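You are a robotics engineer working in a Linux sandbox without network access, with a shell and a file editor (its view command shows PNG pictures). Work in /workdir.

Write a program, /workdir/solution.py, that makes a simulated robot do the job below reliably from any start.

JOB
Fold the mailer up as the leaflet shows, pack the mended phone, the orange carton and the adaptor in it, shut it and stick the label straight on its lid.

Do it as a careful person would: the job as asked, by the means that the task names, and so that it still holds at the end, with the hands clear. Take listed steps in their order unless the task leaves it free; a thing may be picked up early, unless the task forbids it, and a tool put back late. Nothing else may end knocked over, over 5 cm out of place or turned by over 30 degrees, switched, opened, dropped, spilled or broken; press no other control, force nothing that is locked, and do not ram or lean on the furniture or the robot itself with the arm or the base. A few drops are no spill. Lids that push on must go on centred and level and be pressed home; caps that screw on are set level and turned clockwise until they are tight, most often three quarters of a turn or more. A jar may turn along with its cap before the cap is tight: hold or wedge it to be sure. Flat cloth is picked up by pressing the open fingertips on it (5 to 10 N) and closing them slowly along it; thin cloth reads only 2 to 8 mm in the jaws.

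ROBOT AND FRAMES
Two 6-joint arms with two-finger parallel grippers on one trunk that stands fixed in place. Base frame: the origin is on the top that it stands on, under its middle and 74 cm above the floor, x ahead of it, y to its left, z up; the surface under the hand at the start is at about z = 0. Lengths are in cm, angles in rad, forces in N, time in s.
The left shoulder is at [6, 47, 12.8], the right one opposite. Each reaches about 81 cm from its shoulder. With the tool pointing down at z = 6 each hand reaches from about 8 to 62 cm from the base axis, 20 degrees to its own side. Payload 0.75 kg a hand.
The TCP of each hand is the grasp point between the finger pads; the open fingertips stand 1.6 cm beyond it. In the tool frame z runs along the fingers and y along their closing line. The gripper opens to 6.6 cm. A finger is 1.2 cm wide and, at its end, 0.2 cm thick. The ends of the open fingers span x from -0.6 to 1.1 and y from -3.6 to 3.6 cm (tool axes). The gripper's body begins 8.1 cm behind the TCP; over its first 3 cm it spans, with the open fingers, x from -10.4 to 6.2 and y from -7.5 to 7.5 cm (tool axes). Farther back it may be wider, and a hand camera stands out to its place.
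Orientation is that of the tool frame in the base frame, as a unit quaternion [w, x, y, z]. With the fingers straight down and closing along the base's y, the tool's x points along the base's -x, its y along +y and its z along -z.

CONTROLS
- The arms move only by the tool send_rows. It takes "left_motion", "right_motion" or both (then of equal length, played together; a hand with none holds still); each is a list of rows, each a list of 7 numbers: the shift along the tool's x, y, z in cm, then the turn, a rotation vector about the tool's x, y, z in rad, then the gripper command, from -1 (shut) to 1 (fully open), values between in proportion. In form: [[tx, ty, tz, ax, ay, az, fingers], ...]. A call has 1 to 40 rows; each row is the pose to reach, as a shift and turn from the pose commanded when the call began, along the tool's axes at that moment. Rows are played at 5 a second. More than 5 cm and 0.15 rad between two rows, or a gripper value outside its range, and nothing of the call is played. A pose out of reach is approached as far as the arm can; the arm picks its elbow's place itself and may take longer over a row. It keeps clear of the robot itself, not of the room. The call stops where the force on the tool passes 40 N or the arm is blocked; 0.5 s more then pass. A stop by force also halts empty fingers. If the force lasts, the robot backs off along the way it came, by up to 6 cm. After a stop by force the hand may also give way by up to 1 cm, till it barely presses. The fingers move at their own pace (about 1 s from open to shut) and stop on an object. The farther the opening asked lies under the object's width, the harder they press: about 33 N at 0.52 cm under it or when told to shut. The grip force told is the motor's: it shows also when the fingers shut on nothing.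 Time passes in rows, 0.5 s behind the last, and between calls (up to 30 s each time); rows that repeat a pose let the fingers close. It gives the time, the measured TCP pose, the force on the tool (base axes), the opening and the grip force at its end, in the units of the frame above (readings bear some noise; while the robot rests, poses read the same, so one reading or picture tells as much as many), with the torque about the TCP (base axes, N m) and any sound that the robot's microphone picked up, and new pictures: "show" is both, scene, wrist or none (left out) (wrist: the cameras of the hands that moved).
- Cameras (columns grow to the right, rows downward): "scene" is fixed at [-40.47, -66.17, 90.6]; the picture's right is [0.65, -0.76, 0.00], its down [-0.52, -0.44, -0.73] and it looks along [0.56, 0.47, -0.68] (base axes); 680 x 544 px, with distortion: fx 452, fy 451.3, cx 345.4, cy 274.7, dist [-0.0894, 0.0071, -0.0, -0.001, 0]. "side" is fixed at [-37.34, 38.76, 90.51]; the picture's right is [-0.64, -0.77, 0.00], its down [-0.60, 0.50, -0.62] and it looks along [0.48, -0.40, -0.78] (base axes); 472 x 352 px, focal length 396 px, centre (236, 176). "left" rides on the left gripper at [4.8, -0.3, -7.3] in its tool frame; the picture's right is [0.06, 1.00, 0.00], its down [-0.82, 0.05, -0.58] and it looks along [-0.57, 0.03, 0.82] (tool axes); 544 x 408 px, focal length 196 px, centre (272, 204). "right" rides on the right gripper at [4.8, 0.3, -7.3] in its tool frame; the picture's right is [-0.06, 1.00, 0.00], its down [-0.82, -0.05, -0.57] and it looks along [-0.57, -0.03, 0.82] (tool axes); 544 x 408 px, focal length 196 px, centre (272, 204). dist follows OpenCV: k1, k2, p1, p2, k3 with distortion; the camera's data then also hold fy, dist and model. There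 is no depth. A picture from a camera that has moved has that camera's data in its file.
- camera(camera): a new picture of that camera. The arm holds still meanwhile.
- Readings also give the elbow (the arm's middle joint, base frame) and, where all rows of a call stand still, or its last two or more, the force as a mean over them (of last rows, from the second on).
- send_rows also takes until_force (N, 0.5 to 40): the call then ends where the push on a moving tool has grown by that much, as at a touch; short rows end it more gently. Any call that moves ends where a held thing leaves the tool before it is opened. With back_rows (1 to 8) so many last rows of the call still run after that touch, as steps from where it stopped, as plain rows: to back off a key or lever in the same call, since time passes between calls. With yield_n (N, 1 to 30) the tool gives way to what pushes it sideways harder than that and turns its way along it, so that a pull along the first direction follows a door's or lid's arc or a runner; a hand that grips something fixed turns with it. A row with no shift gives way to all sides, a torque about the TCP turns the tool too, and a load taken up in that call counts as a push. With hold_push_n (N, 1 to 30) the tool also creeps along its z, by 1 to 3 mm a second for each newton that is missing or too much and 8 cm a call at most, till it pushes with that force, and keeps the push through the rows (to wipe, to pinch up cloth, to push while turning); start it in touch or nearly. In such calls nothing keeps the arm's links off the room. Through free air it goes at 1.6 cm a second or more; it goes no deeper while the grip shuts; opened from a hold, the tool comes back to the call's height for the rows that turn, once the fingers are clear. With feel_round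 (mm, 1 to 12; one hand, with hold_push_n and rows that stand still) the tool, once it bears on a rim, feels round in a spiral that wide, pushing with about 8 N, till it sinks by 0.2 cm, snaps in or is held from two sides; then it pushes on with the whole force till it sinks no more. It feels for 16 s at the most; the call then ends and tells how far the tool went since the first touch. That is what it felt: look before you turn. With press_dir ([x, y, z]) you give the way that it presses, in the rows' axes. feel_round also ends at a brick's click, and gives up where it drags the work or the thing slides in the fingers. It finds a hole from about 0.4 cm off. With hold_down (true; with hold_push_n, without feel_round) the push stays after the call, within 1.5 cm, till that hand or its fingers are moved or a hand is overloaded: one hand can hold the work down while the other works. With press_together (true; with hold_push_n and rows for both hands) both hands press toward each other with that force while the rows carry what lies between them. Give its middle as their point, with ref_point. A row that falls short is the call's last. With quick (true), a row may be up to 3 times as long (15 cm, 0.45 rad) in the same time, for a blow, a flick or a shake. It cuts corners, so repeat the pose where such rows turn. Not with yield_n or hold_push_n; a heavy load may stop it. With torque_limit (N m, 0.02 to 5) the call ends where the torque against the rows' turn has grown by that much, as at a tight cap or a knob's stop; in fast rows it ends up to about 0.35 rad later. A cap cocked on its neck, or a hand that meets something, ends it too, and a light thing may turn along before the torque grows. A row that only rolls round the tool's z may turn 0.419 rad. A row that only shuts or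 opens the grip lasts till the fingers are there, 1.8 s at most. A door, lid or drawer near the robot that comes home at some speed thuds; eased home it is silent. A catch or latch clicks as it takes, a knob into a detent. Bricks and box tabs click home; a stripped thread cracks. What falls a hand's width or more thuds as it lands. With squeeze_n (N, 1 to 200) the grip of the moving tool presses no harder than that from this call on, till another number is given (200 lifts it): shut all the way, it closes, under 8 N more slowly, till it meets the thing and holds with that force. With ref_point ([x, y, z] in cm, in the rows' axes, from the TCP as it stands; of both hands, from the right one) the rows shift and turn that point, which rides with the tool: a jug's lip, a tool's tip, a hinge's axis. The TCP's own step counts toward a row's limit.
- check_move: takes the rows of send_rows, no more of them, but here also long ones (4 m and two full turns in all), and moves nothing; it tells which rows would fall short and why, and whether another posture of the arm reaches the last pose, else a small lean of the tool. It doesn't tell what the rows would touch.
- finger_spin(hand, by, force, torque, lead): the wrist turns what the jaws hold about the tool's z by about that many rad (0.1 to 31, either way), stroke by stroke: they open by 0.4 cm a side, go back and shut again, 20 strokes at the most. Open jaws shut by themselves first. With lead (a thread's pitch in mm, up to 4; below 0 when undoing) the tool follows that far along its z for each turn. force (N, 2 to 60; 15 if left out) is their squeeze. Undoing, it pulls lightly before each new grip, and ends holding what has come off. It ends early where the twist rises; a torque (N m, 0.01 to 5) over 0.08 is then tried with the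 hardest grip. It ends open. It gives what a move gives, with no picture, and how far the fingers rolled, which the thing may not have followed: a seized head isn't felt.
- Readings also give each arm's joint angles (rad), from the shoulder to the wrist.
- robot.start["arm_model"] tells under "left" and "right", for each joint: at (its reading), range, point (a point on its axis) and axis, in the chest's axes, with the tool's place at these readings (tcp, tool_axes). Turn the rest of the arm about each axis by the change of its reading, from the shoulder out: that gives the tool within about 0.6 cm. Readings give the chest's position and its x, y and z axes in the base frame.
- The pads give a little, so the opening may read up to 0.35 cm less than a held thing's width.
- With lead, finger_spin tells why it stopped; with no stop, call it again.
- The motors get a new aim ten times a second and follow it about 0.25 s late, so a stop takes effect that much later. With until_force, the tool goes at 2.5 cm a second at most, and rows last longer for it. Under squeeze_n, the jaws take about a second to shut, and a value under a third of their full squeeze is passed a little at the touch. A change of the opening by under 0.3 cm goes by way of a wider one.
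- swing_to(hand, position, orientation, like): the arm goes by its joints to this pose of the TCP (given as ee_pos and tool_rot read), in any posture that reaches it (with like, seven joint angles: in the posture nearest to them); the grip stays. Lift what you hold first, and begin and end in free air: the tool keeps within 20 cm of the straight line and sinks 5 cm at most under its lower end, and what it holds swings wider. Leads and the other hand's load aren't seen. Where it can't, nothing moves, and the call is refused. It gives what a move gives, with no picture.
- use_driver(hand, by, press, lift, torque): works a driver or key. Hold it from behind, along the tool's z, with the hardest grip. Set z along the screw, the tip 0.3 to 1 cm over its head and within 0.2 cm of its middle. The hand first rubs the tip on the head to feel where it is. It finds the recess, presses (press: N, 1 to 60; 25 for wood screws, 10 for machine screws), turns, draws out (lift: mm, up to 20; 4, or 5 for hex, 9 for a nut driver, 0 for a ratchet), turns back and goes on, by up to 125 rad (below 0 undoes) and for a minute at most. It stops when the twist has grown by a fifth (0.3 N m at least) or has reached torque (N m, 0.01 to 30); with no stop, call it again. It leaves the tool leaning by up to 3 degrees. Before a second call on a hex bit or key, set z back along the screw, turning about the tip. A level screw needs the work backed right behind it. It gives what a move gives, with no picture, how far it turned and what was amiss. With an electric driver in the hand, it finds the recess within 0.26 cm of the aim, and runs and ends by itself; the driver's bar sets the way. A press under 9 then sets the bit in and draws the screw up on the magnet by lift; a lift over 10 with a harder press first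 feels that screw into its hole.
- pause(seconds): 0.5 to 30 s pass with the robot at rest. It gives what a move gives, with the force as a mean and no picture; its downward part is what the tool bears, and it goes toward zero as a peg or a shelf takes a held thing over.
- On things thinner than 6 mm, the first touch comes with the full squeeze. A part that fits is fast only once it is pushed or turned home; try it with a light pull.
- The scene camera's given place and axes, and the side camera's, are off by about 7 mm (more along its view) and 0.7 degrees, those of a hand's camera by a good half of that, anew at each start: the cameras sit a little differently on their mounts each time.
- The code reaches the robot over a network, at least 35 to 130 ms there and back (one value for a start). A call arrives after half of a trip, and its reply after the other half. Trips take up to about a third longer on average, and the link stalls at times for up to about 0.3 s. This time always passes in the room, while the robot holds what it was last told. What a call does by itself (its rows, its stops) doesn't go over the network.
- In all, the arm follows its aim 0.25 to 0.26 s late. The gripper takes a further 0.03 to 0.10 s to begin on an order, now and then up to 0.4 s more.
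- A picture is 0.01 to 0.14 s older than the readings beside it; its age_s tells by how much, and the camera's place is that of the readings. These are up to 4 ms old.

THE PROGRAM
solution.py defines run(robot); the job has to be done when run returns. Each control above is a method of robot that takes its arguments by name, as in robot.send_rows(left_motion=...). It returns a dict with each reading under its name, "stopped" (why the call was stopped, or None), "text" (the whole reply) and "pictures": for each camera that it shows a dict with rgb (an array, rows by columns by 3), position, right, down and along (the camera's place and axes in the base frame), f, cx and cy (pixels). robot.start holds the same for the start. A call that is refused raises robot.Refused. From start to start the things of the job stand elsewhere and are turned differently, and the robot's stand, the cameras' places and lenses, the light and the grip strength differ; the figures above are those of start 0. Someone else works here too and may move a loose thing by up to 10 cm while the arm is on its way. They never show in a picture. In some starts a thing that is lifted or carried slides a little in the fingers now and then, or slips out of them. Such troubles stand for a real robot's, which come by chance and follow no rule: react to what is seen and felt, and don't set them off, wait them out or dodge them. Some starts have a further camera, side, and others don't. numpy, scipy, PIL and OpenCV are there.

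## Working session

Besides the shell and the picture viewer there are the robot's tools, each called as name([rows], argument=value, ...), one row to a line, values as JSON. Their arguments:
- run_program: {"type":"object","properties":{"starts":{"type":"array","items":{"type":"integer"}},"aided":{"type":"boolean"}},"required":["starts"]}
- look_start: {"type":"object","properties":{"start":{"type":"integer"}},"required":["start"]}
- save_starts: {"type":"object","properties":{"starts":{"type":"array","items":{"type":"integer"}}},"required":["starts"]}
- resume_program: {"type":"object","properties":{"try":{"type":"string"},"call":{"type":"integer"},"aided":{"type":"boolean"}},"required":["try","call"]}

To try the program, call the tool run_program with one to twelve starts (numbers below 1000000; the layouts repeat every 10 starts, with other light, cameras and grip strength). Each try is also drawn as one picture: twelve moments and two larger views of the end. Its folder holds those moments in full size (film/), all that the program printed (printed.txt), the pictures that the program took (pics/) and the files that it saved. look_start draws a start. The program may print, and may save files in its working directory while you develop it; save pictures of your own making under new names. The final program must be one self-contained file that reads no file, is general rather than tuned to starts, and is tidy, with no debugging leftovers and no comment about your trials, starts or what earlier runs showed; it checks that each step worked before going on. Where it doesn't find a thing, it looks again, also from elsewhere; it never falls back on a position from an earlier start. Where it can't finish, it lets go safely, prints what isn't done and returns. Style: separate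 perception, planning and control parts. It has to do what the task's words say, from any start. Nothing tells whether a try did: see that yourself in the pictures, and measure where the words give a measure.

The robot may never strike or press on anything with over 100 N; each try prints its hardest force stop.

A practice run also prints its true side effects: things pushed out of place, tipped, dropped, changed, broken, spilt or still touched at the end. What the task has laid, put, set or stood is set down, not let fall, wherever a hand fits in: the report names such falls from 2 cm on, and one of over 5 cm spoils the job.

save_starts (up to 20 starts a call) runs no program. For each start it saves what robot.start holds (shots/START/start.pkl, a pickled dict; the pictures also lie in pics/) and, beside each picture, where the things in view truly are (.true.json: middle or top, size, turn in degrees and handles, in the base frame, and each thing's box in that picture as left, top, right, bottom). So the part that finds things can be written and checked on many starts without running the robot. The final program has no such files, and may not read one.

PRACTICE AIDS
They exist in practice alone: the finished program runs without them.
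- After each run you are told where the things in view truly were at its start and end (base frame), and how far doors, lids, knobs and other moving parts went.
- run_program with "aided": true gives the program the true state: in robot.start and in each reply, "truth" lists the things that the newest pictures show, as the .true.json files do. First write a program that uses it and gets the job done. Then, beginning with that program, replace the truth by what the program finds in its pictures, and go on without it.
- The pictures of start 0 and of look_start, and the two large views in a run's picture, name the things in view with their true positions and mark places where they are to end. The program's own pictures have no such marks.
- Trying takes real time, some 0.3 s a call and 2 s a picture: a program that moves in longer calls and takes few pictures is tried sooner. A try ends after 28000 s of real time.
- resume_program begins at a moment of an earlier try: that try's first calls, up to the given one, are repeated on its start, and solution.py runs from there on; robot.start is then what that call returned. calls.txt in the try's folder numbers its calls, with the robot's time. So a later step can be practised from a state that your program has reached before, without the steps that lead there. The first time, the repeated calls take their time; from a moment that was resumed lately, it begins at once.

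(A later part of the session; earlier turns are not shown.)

```bash
cd /workdir && wc -l src/*.py dev/stub.py && cat mkj.sh && cat src/00_head.py src/10_model.py
```

```text
   115 src/00_head.py
   228 src/10_model.py
   274 src/20_vision.py
   220 src/25_track.py
   159 src/27_things.py
   151 src/30_planning.py
   337 src/35_moves.py
   186 src/40_control.py
   717 src/50_job.py
   156 dev/stub.py
  2543 total
#!/bin/sh
# usage: ./mkj.sh 'python statements'   (development build)
cd /workdir; cat src/[0-5]*.py dev/stub.py > solution.py; printf '%s\n' "$1" >> solution.py; python3 -m pyflakes solution.py 2>/dev/null; python3 -c "exec(open('solution.py').read())"
"""Fold a roll-end mailer, pack three things in it, shut it and label it.

The file has six parts: geometry, models, perception, planning, control and the job.
Lengths are in cm, forces in N, panel angles in degrees, joint angles in rad.
"""
import re
from functools import cached_property, partial
from itertools import product

import cv2
import numpy as np
from scipy.ndimage import map_coordinates
from scipy.spatial.distance import cdist
from scipy.spatial.transform import Rotation


class Failed(Exception):
    """A step could not be done."""


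# =============================================================================
# Geometry
# =============================================================================

EX, EY, EZ = np.eye(3)


def vec(*values):
    return np.array(values, float)


def unit(v):
    v = np.asarray(v, float)
    return v / np.linalg.norm(v)


def expm(rotvec):
    """Rotation matrix of a rotation vector."""
    angle = np.sqrt(rotvec @ rotvec)
    if angle < 1e-12:
        return np.eye(3)
    x, y, z = rotvec / angle
    k = np.array([[0, -z, y], [z, 0, -x], [-y, x, 0]])
    return np.eye(3) + np.sin(angle) * k + (1 - np.cos(angle)) * k @ k


def logm(matrix):
    """Rotation vector of a rotation matrix."""
    return Rotation.from_matrix(matrix).as_rotvec()


def turn(axis, degrees):
    return expm(unit(axis) * np.radians(degrees))


def sind(degrees):
    return np.sin(np.radians(degrees))


def cosd(degrees):
    return np.cos(np.radians(degrees))


def heading(v):
    return np.degrees(np.arctan2(v[1], v[0]))


def wrap(degrees, period=360.0):
    return (degrees + period / 2) % period - period / 2


class Pose:
    """A rigid transform: rotation R, then shift p."""

    def __init__(self, p=(0, 0, 0), R=np.eye(3)):
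        self.p, self.R = np.array(p, float), np.array(R, float)

    def __matmul__(self, other):
        if isinstance(other, Pose):
            return Pose(self.p + self.R @ other.p, self.R @ other.R)
        return np.asarray(other, float) @ self.R.T + self.p

    def inv(self):
        return Pose(-self.R.T @ self.p, self.R.T)

    def shifted(self, shift):
        return Pose(self.p + shift, self.R)

    def nudged(self, delta):
        """Shifted by delta[:3] and turned about its own origin by delta[3:]."""
        return Pose(self.p + delta[:3], expm(delta[3:]) @ self.R)

    def minus(self, other):
        """The nudge that takes the other pose to this one."""
        return np.r_[self.p - other.p, logm(self.R @ other.R.T)]

    @property
    def yaw(self):
        return heading(self.R[:, 0])


def flat_pose(x, y, yaw, z=0.0):
    return Pose((x, y, z), turn(EZ, yaw))


def hinge(point, axis, degrees):
    """The transform that turns about a line."""
    rot = turn(axis, degrees)
    return Pose(point - rot @ np.asarray(point, float), rot)


def jacobian(function, x, step=1e-5):
    value = function(x)
    return value, np.array([(function(x + d) - value) / step for d in np.eye(len(x)) * step]).T


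# =============================================================================
# Models: the mailer, the gripper and the arms
# =============================================================================

# The mailer's frame has its origin under the middle of the base, x (u) towards
# the lid, y (v) to the left and z up.
CARD = 0.3
HALF_DEPTH, HALF_WIDTH, WALL = 6.15, 10.3, 7.1
LID_LENGTH, LID_HALF_WIDTH = 11.95, 9.2
SIDES = {"L": 1, "R": -1}


def _make_panels():
    """name: (parent, point on the crease, its axis, outline in the flat blank).

    The base's own angle tips the whole mailer up about the base's back edge.
    """
    panels = {
        "base": (None, (6.15, 0), (0, 1), [(-6.15, -10.3), (6.15, -10.3), (6.15, 10.3), (-6.15, 10.3)]),
        "front": ("base", (-6.15, 0), (0, 1),
                  [(-6.15, -10), (-6.15, 10), (-13.25, 10), (-13.25, 1.1), (-12.5, 0.8),
                   (-12.15, 0), (-12.5, -0.8), (-13.25, -1.1), (-13.25, -10)]),
        "back": ("base", (6.15, 0), (0, -1), [(6.15, -10), (13.25, -10), (13.25, 10), (6.15, 10)]),
        "lid": ("back", (13.25, 0), (0, -1), [(13.25, -9.2), (25.2, -9.2), (25.2, 9.2), (13.25, 9.2)]),
        "tuck": ("lid", (25.2, 0), (0, -1),
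                 [(25.2, -8.8), (29.9, -8.8), (31.25, -8.2), (31.8, -6.8), (31.8, 6.8),
                  (31.25, 8.2), (29.9, 8.8), (25.2, 8.8)]),
    }
    ear = [(6.5, 10), (13.0, 10), (12.85, 13.2), (11.45, 15.7), (6.9, 15.7), (6.5, 15.2)]
    wing = [(13.6, 9.2), (24.5, 9.2), (22.4, 15.4), (18.6, 15.4), (16.6, 14.2), (15.1, 12.75), (14.1, 11.2)]
    for side, s in SIDES.items():
        def add(name, parent, crease, outline, su=1):
            mirrored = [(su * u, s * v) for u, v in outline][::s * su]
            panels[name + side] = (parent, (0, s * crease), (s, 0), mirrored)
        add("outer", "base", 10.3, [(-6.27, 10.3), (6.27, 10.3), (6.27, 17.4), (-6.27, 17.4)])
        add("top", "outer" + side, 17.4, [(-5.85, 17.4), (5.85, 17.4), (5.85, 18.1), (-5.85, 18.1)])
        add("inner", "top" + side, 18.1, [(-5.85, 18.1), (5.85, 18.1), (5.55, 24.95), (-5.55, 24.95)])
        add("frontear", "front", 10.0, ear, -1)
        add("backear", "back", 10.0, ear)
        add("wing", "lid", 9.2, wing)
    return panels


PANELS = _make_panels()
OUTLINES = {name: np.array([(u, v, CARD / 2) for u, v in panel[3]]) for name, panel in PANELS.items()}


def panel_poses(angles):
    """For each panel the transform from the flat blank to its folded place."""
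    poses = {}
    for name, (parent, point, axis, _) in PANELS.items():
        poses[name] = poses[parent] if parent else Pose()
        if angles.get(name):
            poses[name] = poses[name] @ hinge(vec(*point, CARD / 2), vec(*axis, 0), angles[name])
    return poses


def _edge_samples():
    """Points along all panels' outlines, with the edge's direction, its outside and its panel's number."""
    rows = []
    for k, outline in enumerate(OUTLINES.values()):
        for a, b in zip(outline, np.roll(outline, -1, 0)):
            count = round(np.linalg.norm(b - a) / 0.6)
            rows += [(a + (b - a) * (i + 0.5) / count, unit(b - a), k) for i in range(count)]
    points, along, owner = (np.array(column) for column in zip(*rows))
    return points, along, np.cross(along, EZ), owner


EDGE_POINTS, EDGE_ALONG, EDGE_OUTWARD, EDGE_OWNER = _edge_samples()


def _distance_map(outline, cell=0.1, border=8):
    """The distance from a panel on a grid in its plane, the grid's first corner and its cell."""
    corner = outline[:, :2].min(0) - border
    outside = np.ones(((outline[:, :2].max(0) + border - corner) / cell).astype(int)[::-1], np.uint8)
    cv2.fillPoly(outside, [((outline[:, :2] - corner) / cell).round().astype(np.int32)], 0)
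    return cv2.distanceTransform(outside, cv2.DIST_L2, 5) * cell, corner, cell


DISTANCE_MAPS = {name: _distance_map(outline) for name, outline in OUTLINES.items()}


def beside_panel(name, points):
    """How far points of the flat blank's frame lie beside a panel, seen from above."""
    distances, corner, cell = DISTANCE_MAPS[name]
    index = np.clip((points[..., :2] - corner) / cell + 0.5, 0, vec(*distances.shape[::-1]) - 1).astype(int)
    return distances[index[..., 1], index[..., 0]]


def folded_edges(angles):
    """The panels' edge points in the mailer's frame."""
    poses = panel_poses(angles).values()
    return np.vstack([pose @ EDGE_POINTS[EDGE_OWNER == k] for k, pose in enumerate(poses)])


# Length, width and height of the things to pack (the adaptor without its pins), of the label and of its feeder.
ITEMS = {"phone": vec(11.4, 4.8, 1.6), "carton": vec(6.6, 4.6, 1.6), "adaptor": vec(4.6, 3.8, 2.1)}
LABEL = vec(9.0, 6.0, 0.0)
FEEDER = vec(12.0, 12.0, 7.5)
FEEDER_BEHIND_LABEL, OVERHANG = 3.8, 2.4


class Block:
    """A box, by the pose of its middle and its size."""

    def __init__(self, pose, size):
        self.pose, self.size = pose, vec(*size)

    @staticmethod
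    def standing(x, y, yaw, size):
        return Block(flat_pose(x, y, yaw, size[2] / 2), size)

    def corners(self):
        return self.pose @ (np.array(list(product((-0.5, 0.5), repeat=3))) * self.size)

    def distances(self, points):
        beyond = np.abs(self.pose.inv() @ points) - self.size / 2
        return np.linalg.norm(np.maximum(beyond, 0), axis=-1) + np.minimum(beyond.max(-1), 0)

    def balls(self):
        """Balls that fill a flat block."""
        radius = self.size[2] / 2 + 0.2
        x, y = (np.linspace(radius - 0.2 - side / 2, side / 2 - radius + 0.2, int(side / 2) + 1) for side in self.size[:2])
        centres = self.pose @ np.array([(a, b, 0) for a in x for b in y])
        return np.c_[centres, np.full(len(centres), radius)]


# Poses of a hand are those of its tip: the point between the fingers' ends.
TIP = Pose((0.23, 0, 1.65))
FULL_OPENING = 6.6
FINGER_HALF_WIDTH, FINGER_END = 0.5, 0.23


def tool_axes(along, camera_side):
    """Tool axes with the fingers along one direction and the camera towards another."""
    z = unit(along)
    x = unit(camera_side - z * (z @ camera_side))
    return np.column_stack([x, np.cross(z, x), z])


DOWN = tool_axes(-EZ, -EX)
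JOINTS = [0, 1, 3, 4, 5, 6]
JOINT_STIFFNESS = vec(8000, 26500, 22700, 1000, 3700, 1040)  # N cm / rad


class Chain:
    """An arm's nominal kinematics, as its motors read it."""

    def __init__(self, start, hand):
        model, chest = start["arm_model"][hand], vec(*start["chest position"])
        self.home = np.array(model["at"])[JOINTS]
        self.limits = np.array(model["range"])[JOINTS]
        self.points = np.array(model["point"])[JOINTS] + chest
        self.axes = np.array([unit(a) for a in np.array(model["axis"])[JOINTS]])
        self.tcp = Pose(chest + model["tcp"], Rotation.from_matrix(np.array(model["tool_axes"]).T).as_matrix())

    def links(self, q):
        """The TCP's pose, and a point and the axis of each joint."""
        rot, shift, points, axes = np.eye(3), np.zeros(3), [], []
        for point, axis, angle in zip(self.points, self.axes, q - self.home):
            points.append(rot @ point + shift)
            axes.append(rot @ axis)
            step = expm(axis * angle)
            shift = shift + rot @ (point - step @ point)
            rot = rot @ step
        return Pose(shift, rot) @ self.tcp, np.array(points), np.array(axes)

    def forward(self, q):
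        return self.links(q)[0]

    def inverse(self, goal, seed):
        q = np.array(seed, float)
        for _ in range(80):
            pose, points, axes = self.links(q)
            error = goal.minus(pose) * [1, 1, 1, 20, 20, 20]
            if np.abs(error).max() < 1e-3:
                break
            jac = np.vstack([np.cross(axes, pose.p - points).T, 20 * axes.T])
            step = np.linalg.solve(jac.T @ jac + 0.01 * np.eye(6), jac.T @ error)
            q += step * min(1.0, 0.3 / np.abs(step).max())
        return q

    def sag_and_play(self, q):
        """Per joint: how far it hangs from its aim, and half the width of its dead band."""
        pose, points, axes = self.links(q)
        lever = np.einsum("ij,ij->i", axes, np.cross(pose @ vec(-1, 0, -11) - points, -EZ))
        sag = vec(0, 0.38 * lever[1], 9.7, 1.1 * lever[3], 0.4 * lever[4], 0)
        play = vec(1.8, 0.29 * abs(lever[1]), 9.0, 3.6, 4.2, 4.5)
        return sag / 1000, play / 1000

    def deflection(self, q, force, depth):
        """How far each joint's aim has to lead it for the hand to push with this force, so far behind its tip."""
        pose, points, axes = self.links(q)
        return np.cross(axes, pose @ (TIP.p - depth * EZ) - points) @ force / JOINT_STIFFNESS


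class ArmModel:
    """Where an arm's tip and camera truly are at given motor readings.

    The 17 calibration values are the joints' offsets, a shift and tilt of the
    arm's foot, and the error of the camera's mount.
    """

    SPREAD = np.r_[[0.015] * 3, [0.04] * 3, [0.25] * 3, [0.005] * 2, [0.6, 0.6, 1.0], [0.006] * 3]

    def __init__(self, chain, mount):
        self.chain, self.nominal_mount = chain, mount
        self.values = np.zeros(17)

    def foot(self, values):
        rot, point = expm(np.r_[values[9:11], 0]), self.chain.points[0]
        return Pose(point - rot @ point + values[6:9], rot)

    def tcp(self, q, values):
        return self.foot(values) @ self.chain.forward(q + values[:6])

    def tip(self, q):
        return self.tcp(q, self.values) @ TIP

    def camera(self, q, values=None):
        values = self.values if values is None else values
        return self.tcp(q, values) @ self.nominal_mount.nudged(values[11:])

    def joints_for(self, tip, seed):
        offsets = self.values[:6]
        return self.chain.inverse(self.foot(self.values).inv() @ tip @ TIP.inv(), seed + offsets) - offsets
```

```bash
cd /workdir && cat src/30_planning.py src/35_moves.py
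```

```text
# =============================================================================
# Planning: what is in the way, and paths round it
# =============================================================================

def _finger_balls():
    """(x, y, z, radius) of balls that fill a shut finger, in the tip's frame."""
    rows = [(0, 0.15, -0.4, 0.45), (0, 0.3, -1.2, 0.6)]
    for depth, columns in ((2.2, 2), (3.4, 2), (4.8, 2), (6.4, 3), (8.3, 3)):
        inner, outer = 0.073 * depth, min(0.23 + 0.34 * depth, 2.6)
        radius = (outer - inner) / 2 + 0.2
        for x in np.linspace(-min(0.5 + 0.31 * depth, 2.6) + radius, 0.5 + 0.33 * min(depth, 6.4) - radius, columns):
            rows.append((x, (inner + outer) / 2, -depth, radius))
    return np.array(rows)


FINGER_BALLS = _finger_balls()
BODY_BALLS = np.array([(x, y, -11.2, 1.7) for x in (-0.9, 1.4) for y in np.linspace(-6.1, 6.1, 6)]
                      + [(3.5, 0, -9.9, 1.1), (5.2, 0, -9.7, 1.2)]
                      + [(0, 0, -depth, 3.4) for depth in (13.5, 16.5, 19.5, 22)]
                      + [(-5, 0, -14.3, 2.3), (-8.4, -0.6, -14, 2.4), (-8.4, 0.6, -14, 2.4)])
FINGERTIP_BALLS = 4


def hand_balls(tip, gap):
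    """The gripper as balls; the first few are the fingers' ends."""
    finger = FINGER_BALLS + [0, gap / 2, 0, 0]
    balls = np.vstack([np.stack([finger, finger * [1, -1, 1, 1]], 1).reshape(-1, 4), BODY_BALLS])
    return np.c_[tip @ balls[:, :3], balls[:, 3]]


def ball_row(start, end, radius, count):
    return np.c_[np.linspace(start, end, count), np.full(count, radius)]


NO_LOAD = np.zeros((0, 4))


def arm_balls(model, joints, gap, load=NO_LOAD):
    """The gripper, the forearm and a load (given in the tip's frame) as balls."""
    tcp, points, _ = model.chain.links(joints + model.values[:6])
    foot = model.foot(model.values)
    tip = foot @ tcp @ TIP
    return np.vstack([hand_balls(tip, gap), ball_row(foot @ points[4], foot @ points[2], 3.6, 9)[1:],
                      np.c_[tip @ load[:, :3], load[:, 3]]])


TRUNK_BALLS = np.vstack([ball_row((0, 0, 1), (0, 0, 6), 4.9, 3), ball_row((-1, 0, 10), (-14, 0, 50), 2.8, 16)]
                        + [[(6, 47 * s, 4, 11), (6, 47 * s, 12, 9)] for s in (1, -1)])
# The board behind the table, and the back corners, where the leaflet's stand and the tape are kept.
KEEP_OUT = {"board": Block.standing(69.5, 0, 0, (20, 200, 90)), "tape": Block.standing(55, 42, 0, (13, 30, 5)),
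            "leaflet": Block(Pose((39, -50, 0), turn(EY, 30)) @ Pose((8, 0, 15)), (16, 51, 34))}


class Room:
    """What a hand has to keep clear of: blocks, the mailer's panels, the robot and further balls."""

    def __init__(self, blocks, mailer=None, angles=None, balls=()):
        self.blocks, self.balls = {**KEEP_OUT, **blocks}, np.vstack([TRUNK_BALLS, *balls])
        self.panels = {name: (mailer @ pose).inv() for name, pose in panel_poses(angles).items()} if mailer else {}

    def gaps(self, balls):
        """For each obstacle, how far the nearest of these balls is from it."""
        centres, radii = balls[:, :3], balls[:, 3]
        found = {"table": (centres[:, 2] - radii).min(),
                 "robot": (cdist(centres, self.balls[:, :3]) - radii[:, None] - self.balls[:, 3]).min()}
        for name, block in self.blocks.items():
            found[name] = (block.distances(centres) - radii).min()
        for name, to_panel in self.panels.items():
            local = to_panel @ centres
            found[name] = (np.hypot(beside_panel(name, local), local[:, 2] - CARD / 2) - CARD / 2 - radii).min()
        return found

    def clearance(self, balls, but=()):
        return min(gap for name, gap in self.gaps(balls).items() if name not in but)


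def joint_margin(chain, joints):
    """How far the arm is from its joints' limits and from a straight wrist."""
    return min((joints - chain.limits[:, 0]).min(), (chain.limits[:, 1] - joints).min(), abs(joints[4]) - 0.12)


def posture(model, tip):
    """The joint angles for a tip pose with the wrist the usual way round, or None."""
    chain = model.chain
    waist = chain.home[0] + np.radians(heading(tip.p - chain.points[0]) - heading(chain.tcp.p - chain.points[0]))
    for roll in (0, 2, -2):
        joints = model.joints_for(tip, vec(waist, 0.1, 2.0, 0, 1.0, roll))
        joints[[3, 5]] = wrap(joints[[3, 5]], 2 * np.pi)
        if np.abs(model.tip(joints).minus(tip)).max() < 0.02 and joints[4] > 0:
            return joints if joint_margin(chain, joints) > 0.04 else None
    return None


JOINT_REACH = vec(45, 45, 35, 20, 22, 11)


def plan_route(model, start, goal, gap, room, load=NO_LOAD, margin=1.5):
    """Joint angles that lead from start to goal through free air, or None.

    Two trees grow towards each other. Near its ends the route may be as close
    to things as the ends are themselves.
    """
    def apart(a, b):
        return np.linalg.norm((a - b) * JOINT_REACH, axis=-1)

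    ends = [(q, min(room.clearance(arm_balls(model, q, gap, load)) - 0.2, margin)) for q in (start, goal)]

    def free(q):
        needed = min([margin] + [least + 0.1 * apart(q, end) for end, least in ends])
        return joint_margin(model.chain, q) > 0.03 and room.clearance(arm_balls(model, q, gap, load)) >= needed

    def advance(a, b, limit=np.inf):
        """The farthest free point on the way from a to b."""
        count, last = int(apart(a, b) / 1.2) + 1, a
        for k in range(1, count + 1):
            q = a + (b - a) * k / count
            if k * 1.2 > limit or not free(q):
                return last
            last = q
        return b

    def shorten(route):
        """Leaves out corners, and cuts across those that stay."""
        for cut in (0.5, 0.3, 0.2):
            k = 0
            while k < len(route) - 2:
                far = next((j for j in range(len(route) - 1, k + 1, -1) if advance(route[k], route[j]) is route[j]), k + 1)
                route = route[:k + 1] + route[far:]
                k += 1
            for k in range(len(route) - 2, 0, -1):
                a, b = (route[k] + (route[k + side] - route[k]) * cut for side in (-1, 1))
                if advance(a, b) is b:
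                    route = route[:k] + [a, b] + route[k + 1:]
        return route[1:]

    random = np.random.default_rng(0)
    trees = [[[start]], [[goal]]]
    for attempt in range(600):
        grown, other = trees[attempt % 2], trees[1 - attempt % 2]
        target = start if attempt == 0 else start + (goal - start) * random.random() + random.normal(
            0, 8 + attempt / 20, 6) / JOINT_REACH - [0, 0.1, 0.2, 0, 0, 0]
        branch = min(grown, key=lambda path: apart(path[-1], target))
        branch = branch + [advance(branch[-1], target, 15)]
        grown.append(branch)
        meeting = min(other, key=lambda path: apart(path[-1], branch[-1]))
        reached = advance(meeting[-1], branch[-1])
        if reached is branch[-1]:
            return shorten((branch + meeting[::-1])[::1 if attempt % 2 == 0 else -1])
        other.append(meeting + [reached])
    return None


# ---- the hands' paths, in the mailer's frame ----

def look_up(table, x):
    """The other columns of a table at a value of its first."""
    first, *others = np.array(table, float).T
    return [np.interp(x, first, column) for column in others]


def finger_at(point, axes, gap, towards):
    """The waypoint (tip pose, opening) that puts the finger on the side `towards` at a point."""
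    return Pose(point, axes) @ Pose((0, -np.sign(axes[:, 1] @ towards) * gap / 2, 0)), gap


def backed(waypoint, distance):
    return waypoint[0] @ Pose((0, 0, -distance)), waypoint[1]


def raised(waypoint, height):
    return waypoint[0].shifted(height * EZ), waypoint[1]


def opened(waypoint, gap):
    return waypoint[0], gap


SHUT_FINGER_EDGES = np.array([(x, s * y, -depth) for depth in np.arange(0, 8, 0.1) for s in (1, -1)
                              for x in (-0.5 - 0.31 * depth, 0.5 + 0.24 * depth)
                              for y in (0.073 * depth, 0.23 + 0.34 * depth)])


def stick_behind(angles, panels, u, v, axes):
    """The waypoint at which the shut fingers just touch the back of level panels, their tip behind a point."""
    pose = panel_poses(angles)[panels[0]]
    points = SHUT_FINGER_EDGES @ (pose.R.T @ axes).T + (u, v, 0)
    behind = np.any([beside_panel(name, points) == 0 for name in panels], axis=0)
    return Pose(pose @ vec(u, v, -points[behind, 2].max()), axes), 0


# A stance is (azimuth, tilt, camera): see Moves.stance.
# (back wall's angle, distance from its crease, v, azimuth, tilt)
BACK_WALL_UP = [(25, 13.9, 14, 90, 56), (38, 13.9, 13.8, 80, 62), (52, 13.5, 13.3, 65, 72), (70, 12, 12, 55, 72),
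                (85, 9, 8, 55, 62), (100, 6, 5, 55, 52), (115, 6, 4, 52, 48), (130, 6, 3, 50, 45),
                (145, 6, 3, 45, 42), (160, 6, 3, 45, 42), (170, 6, 3, 45, 42)]
BACK_WALL_RELEASE = [(150, 6, 4, 50, 45), (130, 6, 4, 50, 45), (110, 6, 4, 50, 45), (90, 6, 4, 50, 45), (65, 6, 6, 60, 62)]
# Strokes of (ear's angle, stance). The lid is in the way of a back ear, so that takes two.
EAR_STROKES = {"front": [[(-15, 150, 25, -60), (15, 140, 22, -60), (45, 120, 22, -30), (75, 100, 22, 0),
                          (105, 100, 22, 0), (135, 80, 20, 0), (170, 60, 22, 0)]],
               "back": [[(-15, 65, 52, 120), (20, 72, 52, 125), (105, 80, 52, 150)],
                        [(35, 165, 40, 10), (90, 165, 33, 0), (170, 168, 33, 0)]]}
# (outer wall's angle, angle of the two further creases, distance from the base, tilt, camera)
SIDE_UP = [(10, 0, 13.7, 30, 30), (25, 4, 13.2, 30, 30), (45, 6, 12.8, 32, 30), (60, 8, 12.6, 35, 30),
           (75, 10, 12.5, 35, 30), (90, 12, 12.5, 35, 25)]
# (inner wall's angle to the base, distance from its crease, tilt, camera, opening, outer (1) or inner (-1) finger)
SIDE_OVER = [(125, 4.6, 35, 20, 4, 1), (140, 4.5, 37, 18, 4, 1), (148, 4.5, 38, 18, 2, 1), (151, 4.4, 34, 18, 0, 1),
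             (152, 4.3, 24, 15, 0, -1), (153, 4.2, 23, 15, 3, -1), (154, 4, 24, 15, 6.6, -1)]
SIDE_DOWN = [(161, 4, 31, 15, 6.3, -1), (170, 4, 32, 15, 5.9, -1), (190, 4, 28, 12, 5.7, -1),
             (210, 4, 20, 8, 4.9, -1), (230, 4.2, 12, 4, 3.8, -1)]
SIDE_PRESS = (3, 3.2, 42)  # u, z, lean
# (wing's angle, lid's angle, u and v in the flat blank, stance)
WING_STROKE = [(-15, 8, 17.6, 13.8, 45, 50, 170), (15, 10, 17.6, 13.8, 50, 50, 170), (45, 16, 17.8, 13.9, 65, 35, 155),
               (75, 18, 18, 13.9, 85, 27, 150), (105, 12, 18.3, 13.8, 120, 27, 125), (135, 0, 18.3, 13.8, 140, 27, 120),
               (155, -8, 18.3, 13.8, 150, 35, 120), (176, -8, 18.3, 13.8, 165, 45, 120)]
# For each thing its v in the box, and the way (u, z, lean) of the middle of its underside.
WAYS_IN = {"phone": (1.5, [(-1.3, 9, 22), (0.3, 5.5, 19), (3.1, 2.2, 18), (3.4, 1.15, 18)]),
           "carton": (4, [(-1.5, 9, 22), (-1.1, 5.5, 10), (-1.5, 2.8, -2), (-1.9, 0.8, -4)]),
           "adaptor": (-4, [(-1.5, 9, 22), (-1.1, 5.5, 10), (-1.3, 2.8, -2), (-1.6, 0.5, -4)])}
GRASP_HEIGHT = 0.5
# (lid's angle from shut, tuck flap's angle, the fingers' distances from their crease on lid and flap, tilt)
LID_DOWN = [(99, 59, 1.5, 4.2, 40), (92, 88, 2, 4.3, 40), (70, 100, 3, 4.3, 35), (45, 110, 4, 4.2, 25),
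            (33, 110, 4, 4, 20), (22, 100, 4, 3.3, 15)]
# (lid's angle from shut, distance from the flap's crease, lean, tilt)
LID_HOME = [(15, 3.5, 15, 10), (8, 3, 8, 5), (0, 3, 0, 0)]
LID_TOP, LID_MIDDLE = 7.15, 0.2


class Moves:
    """Waypoints for one hand. The figures are the left hand's; for the right hand they are mirrored."""

    def __init__(self, side):
        self.side, self.suffix = side, "L" if side > 0 else "R"
        self.mirror, self.outward = vec(1, side, 1), side * EY

    def stance(self, azimuth, tilt, camera):
        """Tool axes: the hand leans by tilt towards azimuth, and its camera looks from the heading `camera`."""
        body = vec(cosd(azimuth) * sind(tilt), sind(azimuth) * sind(tilt), cosd(tilt))
        return tool_axes(-self.mirror * body, self.mirror * vec(cosd(camera), sind(camera), 0))

    def at(self, u, v, z, stance, gap=0):
        return Pose(self.mirror * (u, v, z), self.stance(*stance)), gap

    def parked(self):
        """In the base frame."""
        return self.at(26, 30, 27, (0, 0, 135), FULL_OPENING)

    def over_blank(self):
        """Varied poses from which the hand's camera sees the blank, in base axes from its middle."""
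        return [self.at(4, 4, 20, (0, 0, 180), FULL_OPENING), self.at(4, 12, 12, (160, 30, 117), FULL_OPENING),
                self.at(12, 4, 15, (0, 0, 59), FULL_OPENING), self.at(6, 12, 11, (29, 32, 31), FULL_OPENING),
                self.at(8, -4, 13, (90, 31, 180), FULL_OPENING)]

    def lookouts(self):
        """Poses, in the base frame, from which the hand's camera looks down on its side of the table."""
        return [self.at(x, y, 22, (azimuth, 25, azimuth + 180), FULL_OPENING)
                for x, y, azimuth in ((22, 29, -50), (27, 42, -15), (10, 22, -80), (30, 15, -50))]

    def in_notch(self, slack=0.0, z=0.0):
        """Shut fingers in the notch between a back ear and a wing."""
        return self.at(13.8 + slack / 4, 12.3 + slack, z, (90, -7, 0))

    # -- holding --

    def on_back_wall(self):
        return self.at(8.9, -3.5, CARD, (85, 35, 170))

    def on_base(self):
        return self.at(0, -2, CARD, (70, 35, 136))

    def on_base_from_front(self):
        return self.at(-3.3, 4, CARD, (165, 42, 0), 5)

    def on_base_at_back(self):
        return self.at(3, -1, CARD, (100, 30, 0))

    def round_front_wall(self, angle, height=5.3, gap=0):
        pose, _ = self.at(-HALF_DEPTH, 6, CARD / 2 + height, (90, 25, 90))
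        return hinge(vec(-HALF_DEPTH, 0, CARD / 2), EY, angle - 90) @ pose, gap

    # -- front and back wall --

    def before_edge(self, distance, z, base_angle=0):
        """One finger before the blank's front edge, which is tipped up about the back crease."""
        edge = hinge(vec(HALF_DEPTH, 0, 0), EY, base_angle) @ (self.mirror * (-13.25, 6, 0))
        return finger_at(edge + (-distance, 0, z), self.stance(180, 8, 90), 5, -EX)

    def at_front(self, u, z):
        axes = turn(EY, -35) @ self.stance(90, 25, 90)
        return finger_at(self.mirror * (u, 7, z), axes, 3, -EX)

    def behind_front_wall(self, angle):
        u, _, z = panel_poses({"front": angle})["front"] @ vec(-HALF_DEPTH - 5.5, 0, -0.05)
        return self.at_front(u, z)

    def under_wing(self, outside=0.0, z=0.8):
        return self.at(19.8, 14 + outside, z, (90, 52, 90))

    def behind_back_wall(self, angle, distance, v, azimuth, tilt):
        panels = ["back", "backear" + self.suffix, "lid", "wing" + self.suffix]
        return stick_behind({"back": angle}, panels, HALF_DEPTH + distance, self.side * v,
                            self.stance(azimuth, tilt, azimuth))

    # -- ears --

    def round_back_ear(self, wall_angle, ear_angle, gap=0):
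        name = "backear" + self.suffix
        pose, _ = self.at(HALF_DEPTH, 13.6, CARD / 2 + 3.8, (90, 40, 90))
        on_ear = panel_poses({"back": 90})["back"].inv() @ pose
        return panel_poses({"back": wall_angle, name: ear_angle})[name] @ on_ear, gap

    def behind_ear(self, wall, stroke, angle, wall_angle=86):
        name = wall + "ear" + self.suffix
        return stick_behind({wall: wall_angle, name: angle}, [name], 9.15 if wall == "back" else -9.15,
                            self.side * 14.3, self.stance(*look_up(stroke, angle)))

    # -- side walls --

    def on_inner_wall(self, outer, top, inner, distance):
        names = [name + self.suffix for name in ("outer", "top", "inner")]
        return panel_poses(dict(zip(names, (outer, top, inner))))[names[2]] @ (self.mirror * (-1.2, 18.1 + distance, -0.05))

    def under_side(self, v, z):
        return finger_at(self.mirror * (-1.2, v, z), self.stance(90, 30, 30), 4, self.outward)

    def raising_side(self, outer, bend, distance, tilt, camera):
        axes = turn(EY, -5 * outer / 90) @ self.stance(90, tilt, camera)
        return finger_at(self.on_inner_wall(outer, bend, bend, distance - 7.8), axes, 4, self.outward)

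    def curling_side(self, angle, distance, tilt, camera, gap, finger):
        top = min(angle - 102, 92)
        axes = turn(EY, -5) @ self.stance(90, tilt, camera)
        return finger_at(self.on_inner_wall(90, top, angle - 90 - top, distance), axes, gap, finger * self.outward)

    def regaining_side(self, outer):
        """The open fingers round a curled side that has sprung back to this angle."""
        pose, gap = self.curling_side(185, 4, 29, 12, FULL_OPENING, -1)
        return pose.shifted(self.mirror * (0, 4 * cosd(outer), 4 * sind(outer) - 4)), gap

    def astride_side(self, u, z, lean, gap):
        """A finger on either side of the double wall. Leaning far forward brings the gripper's body down on its ridge."""
        return finger_at(self.mirror * (u, 10.5, z), turn(EY, -lean) @ self.stance(90, 0, 0), gap, self.outward)

    # -- wings, tuck flap and lid --

    def behind_wing(self, angle, lid_angle=None):
        name = "wing" + self.suffix
        usual, u, v, *stance = look_up(WING_STROKE, angle)
        angles = {"back": 86, "lid": usual if lid_angle is None else lid_angle, name: angle}
        return stick_behind(angles, [name], u, self.side * v, self.stance(*stance))

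    def round_tuck(self, lid_angle, tuck_angle, gap=0):
        axes = tool_axes(-EX * cosd(30) - self.outward * sind(30), self.outward)
        return panel_poses({"back": 85, "lid": lid_angle, "tuck": tuck_angle})["tuck"] @ Pose(
            self.mirror * (28.8, 2, CARD / 2), axes), gap

    def astride_lid(self, ajar, tuck_angle, on_lid, on_tuck, tilt):
        """One finger behind the lid and one behind the tuck flap."""
        poses = panel_poses({"back": 86, "lid": 94 - ajar, "tuck": tuck_angle})
        a, b = poses["lid"] @ vec(25.2 - on_lid, 0, 0), poses["tuck"] @ vec(25.2 + on_tuck, 0, 0)
        down = np.cross(EY, unit(a - b))
        down *= -np.sign(down[2])
        return Pose((a + b) / 2, tool_axes(down * cosd(tilt) - self.outward * sind(tilt), self.outward)), np.linalg.norm(a - b)

    def on_lid(self, ajar, distance, lean, tilt):
        point = panel_poses({"back": 87, "lid": 93 - ajar})["lid"] @ vec(25.2 - distance, 0, -CARD / 2)
        return finger_at(point, turn(EY, -lean) @ self.stance(90, tilt, 90), FULL_OPENING, EX)

    # -- packing and labelling --

    def packing(self, name, stage):
        """The tip's pose on the way into the box, for a thing that is held as planned."""
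        v, way = WAYS_IN[name]
        u, z, lean = way[stage]
        return Pose(self.mirror * (u, v, z), turn(EY, -lean)) @ Pose((0, 0, GRASP_HEIGHT), self.stance(0, 0, 90))

    def with_label(self, x, z, elevation, gap=0):
        """The fingers point along x and down; the rear or lower one is at (x, z)."""
        axes = tool_axes(vec(cosd(elevation), 0, -sind(elevation)), self.outward)
        return finger_at(vec(x, 0, z), axes, gap, -EX)

    def dabbing(self, u, v=0.0, height=0.0, gap=0):
        return self.at(u, v, LID_TOP + height, (60, 30, 150), gap)


# ---- where the mailer is worked on ----

WALLS_UP = {"front": 87, "back": 85}
LEFT_ROLLED = {**WALLS_UP, "outerL": 90, "topL": 85, "innerL": 95, "frontearL": 90, "backearL": 90}
TRAY = {**LEFT_ROLLED, "outerR": 90, "topR": 85, "innerR": 95, "frontearR": 90, "backearR": 90}


def side_keys(moves):
    """The waypoints of the work on one side that need the most room."""
    return ([moves.behind_ear(wall, stroke, angle) for wall, strokes in EAR_STROKES.items() for stroke in strokes
             for angle in (stroke[0][0], stroke[-1][0])]
            + [moves.under_side(26.5, 0.3), moves.curling_side(*SIDE_OVER[0]), moves.astride_side(*SIDE_PRESS, 3.6)]
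            + [moves.raising_side(*row) for row in SIDE_UP[1:5:2]] + [moves.round_front_wall(87, 9, 3)])


def work_phases():
    """For each phase: the mailer's usual place, its shape, and each hand's key waypoints."""
    left, right = Moves(1), Moves(-1)
    walls = {"left": [left.in_notch(), left.on_back_wall(), left.on_base(), left.on_base_at_back(), left.under_wing(3)]
             + [left.behind_back_wall(*row) for row in BACK_WALL_UP[::3]] + side_keys(left),
             "right": [right.in_notch(), right.before_edge(1.5, 0), right.at_front(-15.5, 0.5), right.behind_front_wall(165),
                       right.on_base_from_front(), right.round_front_wall(87, 9, 3)]
             + [right.round_back_ear(90, angle, 3) for angle in (0, -50, -102)]}
    second_side = {"left": [left.round_front_wall(87, 9, 3)] + [left.round_tuck(-5, angle) for angle in (0, 116)],
                   "right": side_keys(right)}
    for hand, moves in (("left", left), ("right", right)):
        second_side[hand] += [moves.behind_wing(angle) for angle in (-25, 75, 176)]
    packing = {"left": [(left.packing(name, stage), 6) for name in ITEMS for stage in (0, -1)]
               + [backed(left.astride_lid(*LID_DOWN[0]), 4), left.astride_lid(*LID_DOWN[1]), left.dabbing(3)],
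               "right": [right.with_label(-2, LID_TOP + 8, 42), right.with_label(-8, LID_TOP + 2, 42, 2)]}
    return {"walls": (flat_pose(25, -2, 0), {}, walls),
            "second side": (flat_pose(23, 5, 0), LEFT_ROLLED, second_side),
            "packing": (flat_pose(28, 2, 0), TRAY, packing)}


def swept_balls(place, angles, keys):
    """The room that the mailer and the grippers take up in a phase."""
    edges = place @ folded_edges(angles)
    return np.vstack([np.c_[edges, np.full(len(edges), 0.3)]]
                     + [hand_balls(place @ pose, gap) for waypoints in keys.values() for pose, gap in waypoints])


def choose_place(hands, phase, room):
    """The place nearest to a phase's usual one at which everything has room and is within reach."""
    usual, angles, keys = phase
    balls = swept_balls(Pose(), angles, keys)
    steps = sorted(product(range(-6, 5), range(-8, 13), range(-20, 21, 5)), key=lambda d: d[0] ** 2 + d[1] ** 2 / 2 + d[2] ** 2 / 2)
    for needed in (1.2, 0.4):
        for x, y, yaw in steps:
            place = flat_pose(*usual.p[:2] + (x, y), usual.yaw + yaw)
            if room.clearance(np.c_[place @ balls[:, :3], balls[:, 3]], but=["table"]) > needed and all(
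                    within_reach(hands[name], place @ pose, gap, room) for name in keys for pose, gap in keys[name]):
                return place
    raise Failed("there is no room to work on the mailer")


def within_reach(hand, tip, gap, room):
    joints = posture(hand.model, tip)
    return (joints is not None and joint_margin(hand.model.chain, joints) > 0.1
            and room.clearance(arm_balls(hand.model, joints, gap), but=["table"]) > 0.3)


def slide_route(start, goal, angles, room):
    """Poses by which the mailer slides over the table past what stands on it."""
    edges = folded_edges(angles)
    balls = np.c_[edges, np.full(len(edges), 0.3)]

    def poses(*corners):
        legs = [(a, b.minus(a)) for a, b in zip(corners, corners[1:])]
        return [a.nudged(d * share) for a, d in legs
                for share in np.linspace(0, 1, int(np.linalg.norm(d * [1, 1, 1, 30, 30, 30])) + 2)[1:]]

    def cost(route):
        gaps = [room.gaps(np.c_[pose @ edges, balls[:, 3]]) for pose in route]
        crowding = [max(1.5 - gap[name], 0) ** 2 * (0.2 if name in KEEP_OUT else 1) for gap in gaps for name in room.blocks]
        return len(route) + 10 * sum(crowding)

    ways = product(*[(a, (a + b) / 2, b) for a, b in zip((*start.p[:2], start.yaw), (*goal.p[:2], goal.yaw))])
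    return min((poses(start, flat_pose(*way), goal) for way in ways), key=cost)


def free_spot(hand, name, taken, room):
    """A place to set a thing aside: clear of the balls `taken`, and easy to pick from again."""
    size, shoulder = ITEMS[name], hand.model.chain.points[0]
    for x, y in sorted(product(range(4, 46, 2), range(20, 58, 2)), key=lambda p: (p[0] - 30) ** 2 + (p[1] - 34) ** 2):
        block = Block.standing(x, y, heading(vec(x, y, 0) - shoulder), size)
        if ((block.distances(taken[:, :3]) - taken[:, 3]).min() > 2.5 and room.clearance(block.balls(), but=["table"]) > 3
                and grasp_for(hand, block, room, 1.5)):
            return block
    raise Failed(f"there is no free spot for the {name}")


def grasp_for(hand, block, room, needed=0.0):
    """The best tip pose to take a thing across its width from above, or None."""
    options = []
    for sign in (1, -1):
        tip = Pose((*block.pose.p[:2], block.pose.p[2] - block.size[2] / 2 + GRASP_HEIGHT), tool_axes(-EZ, sign * block.pose.R[:, 0]))
        joints = posture(hand.model, tip)
        if joints is not None and posture(hand.model, tip.shifted(6 * EZ)) is not None:
            clearance = room.clearance(arm_balls(hand.model, joints, FULL_OPENING), but=["table"])
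            if clearance > needed:
                options.append((min(clearance, 2) + joint_margin(hand.model.chain, joints) - abs(joints[5]) / 4, tip))
    return max(options, key=lambda option: option[0])[1] if options else None
```

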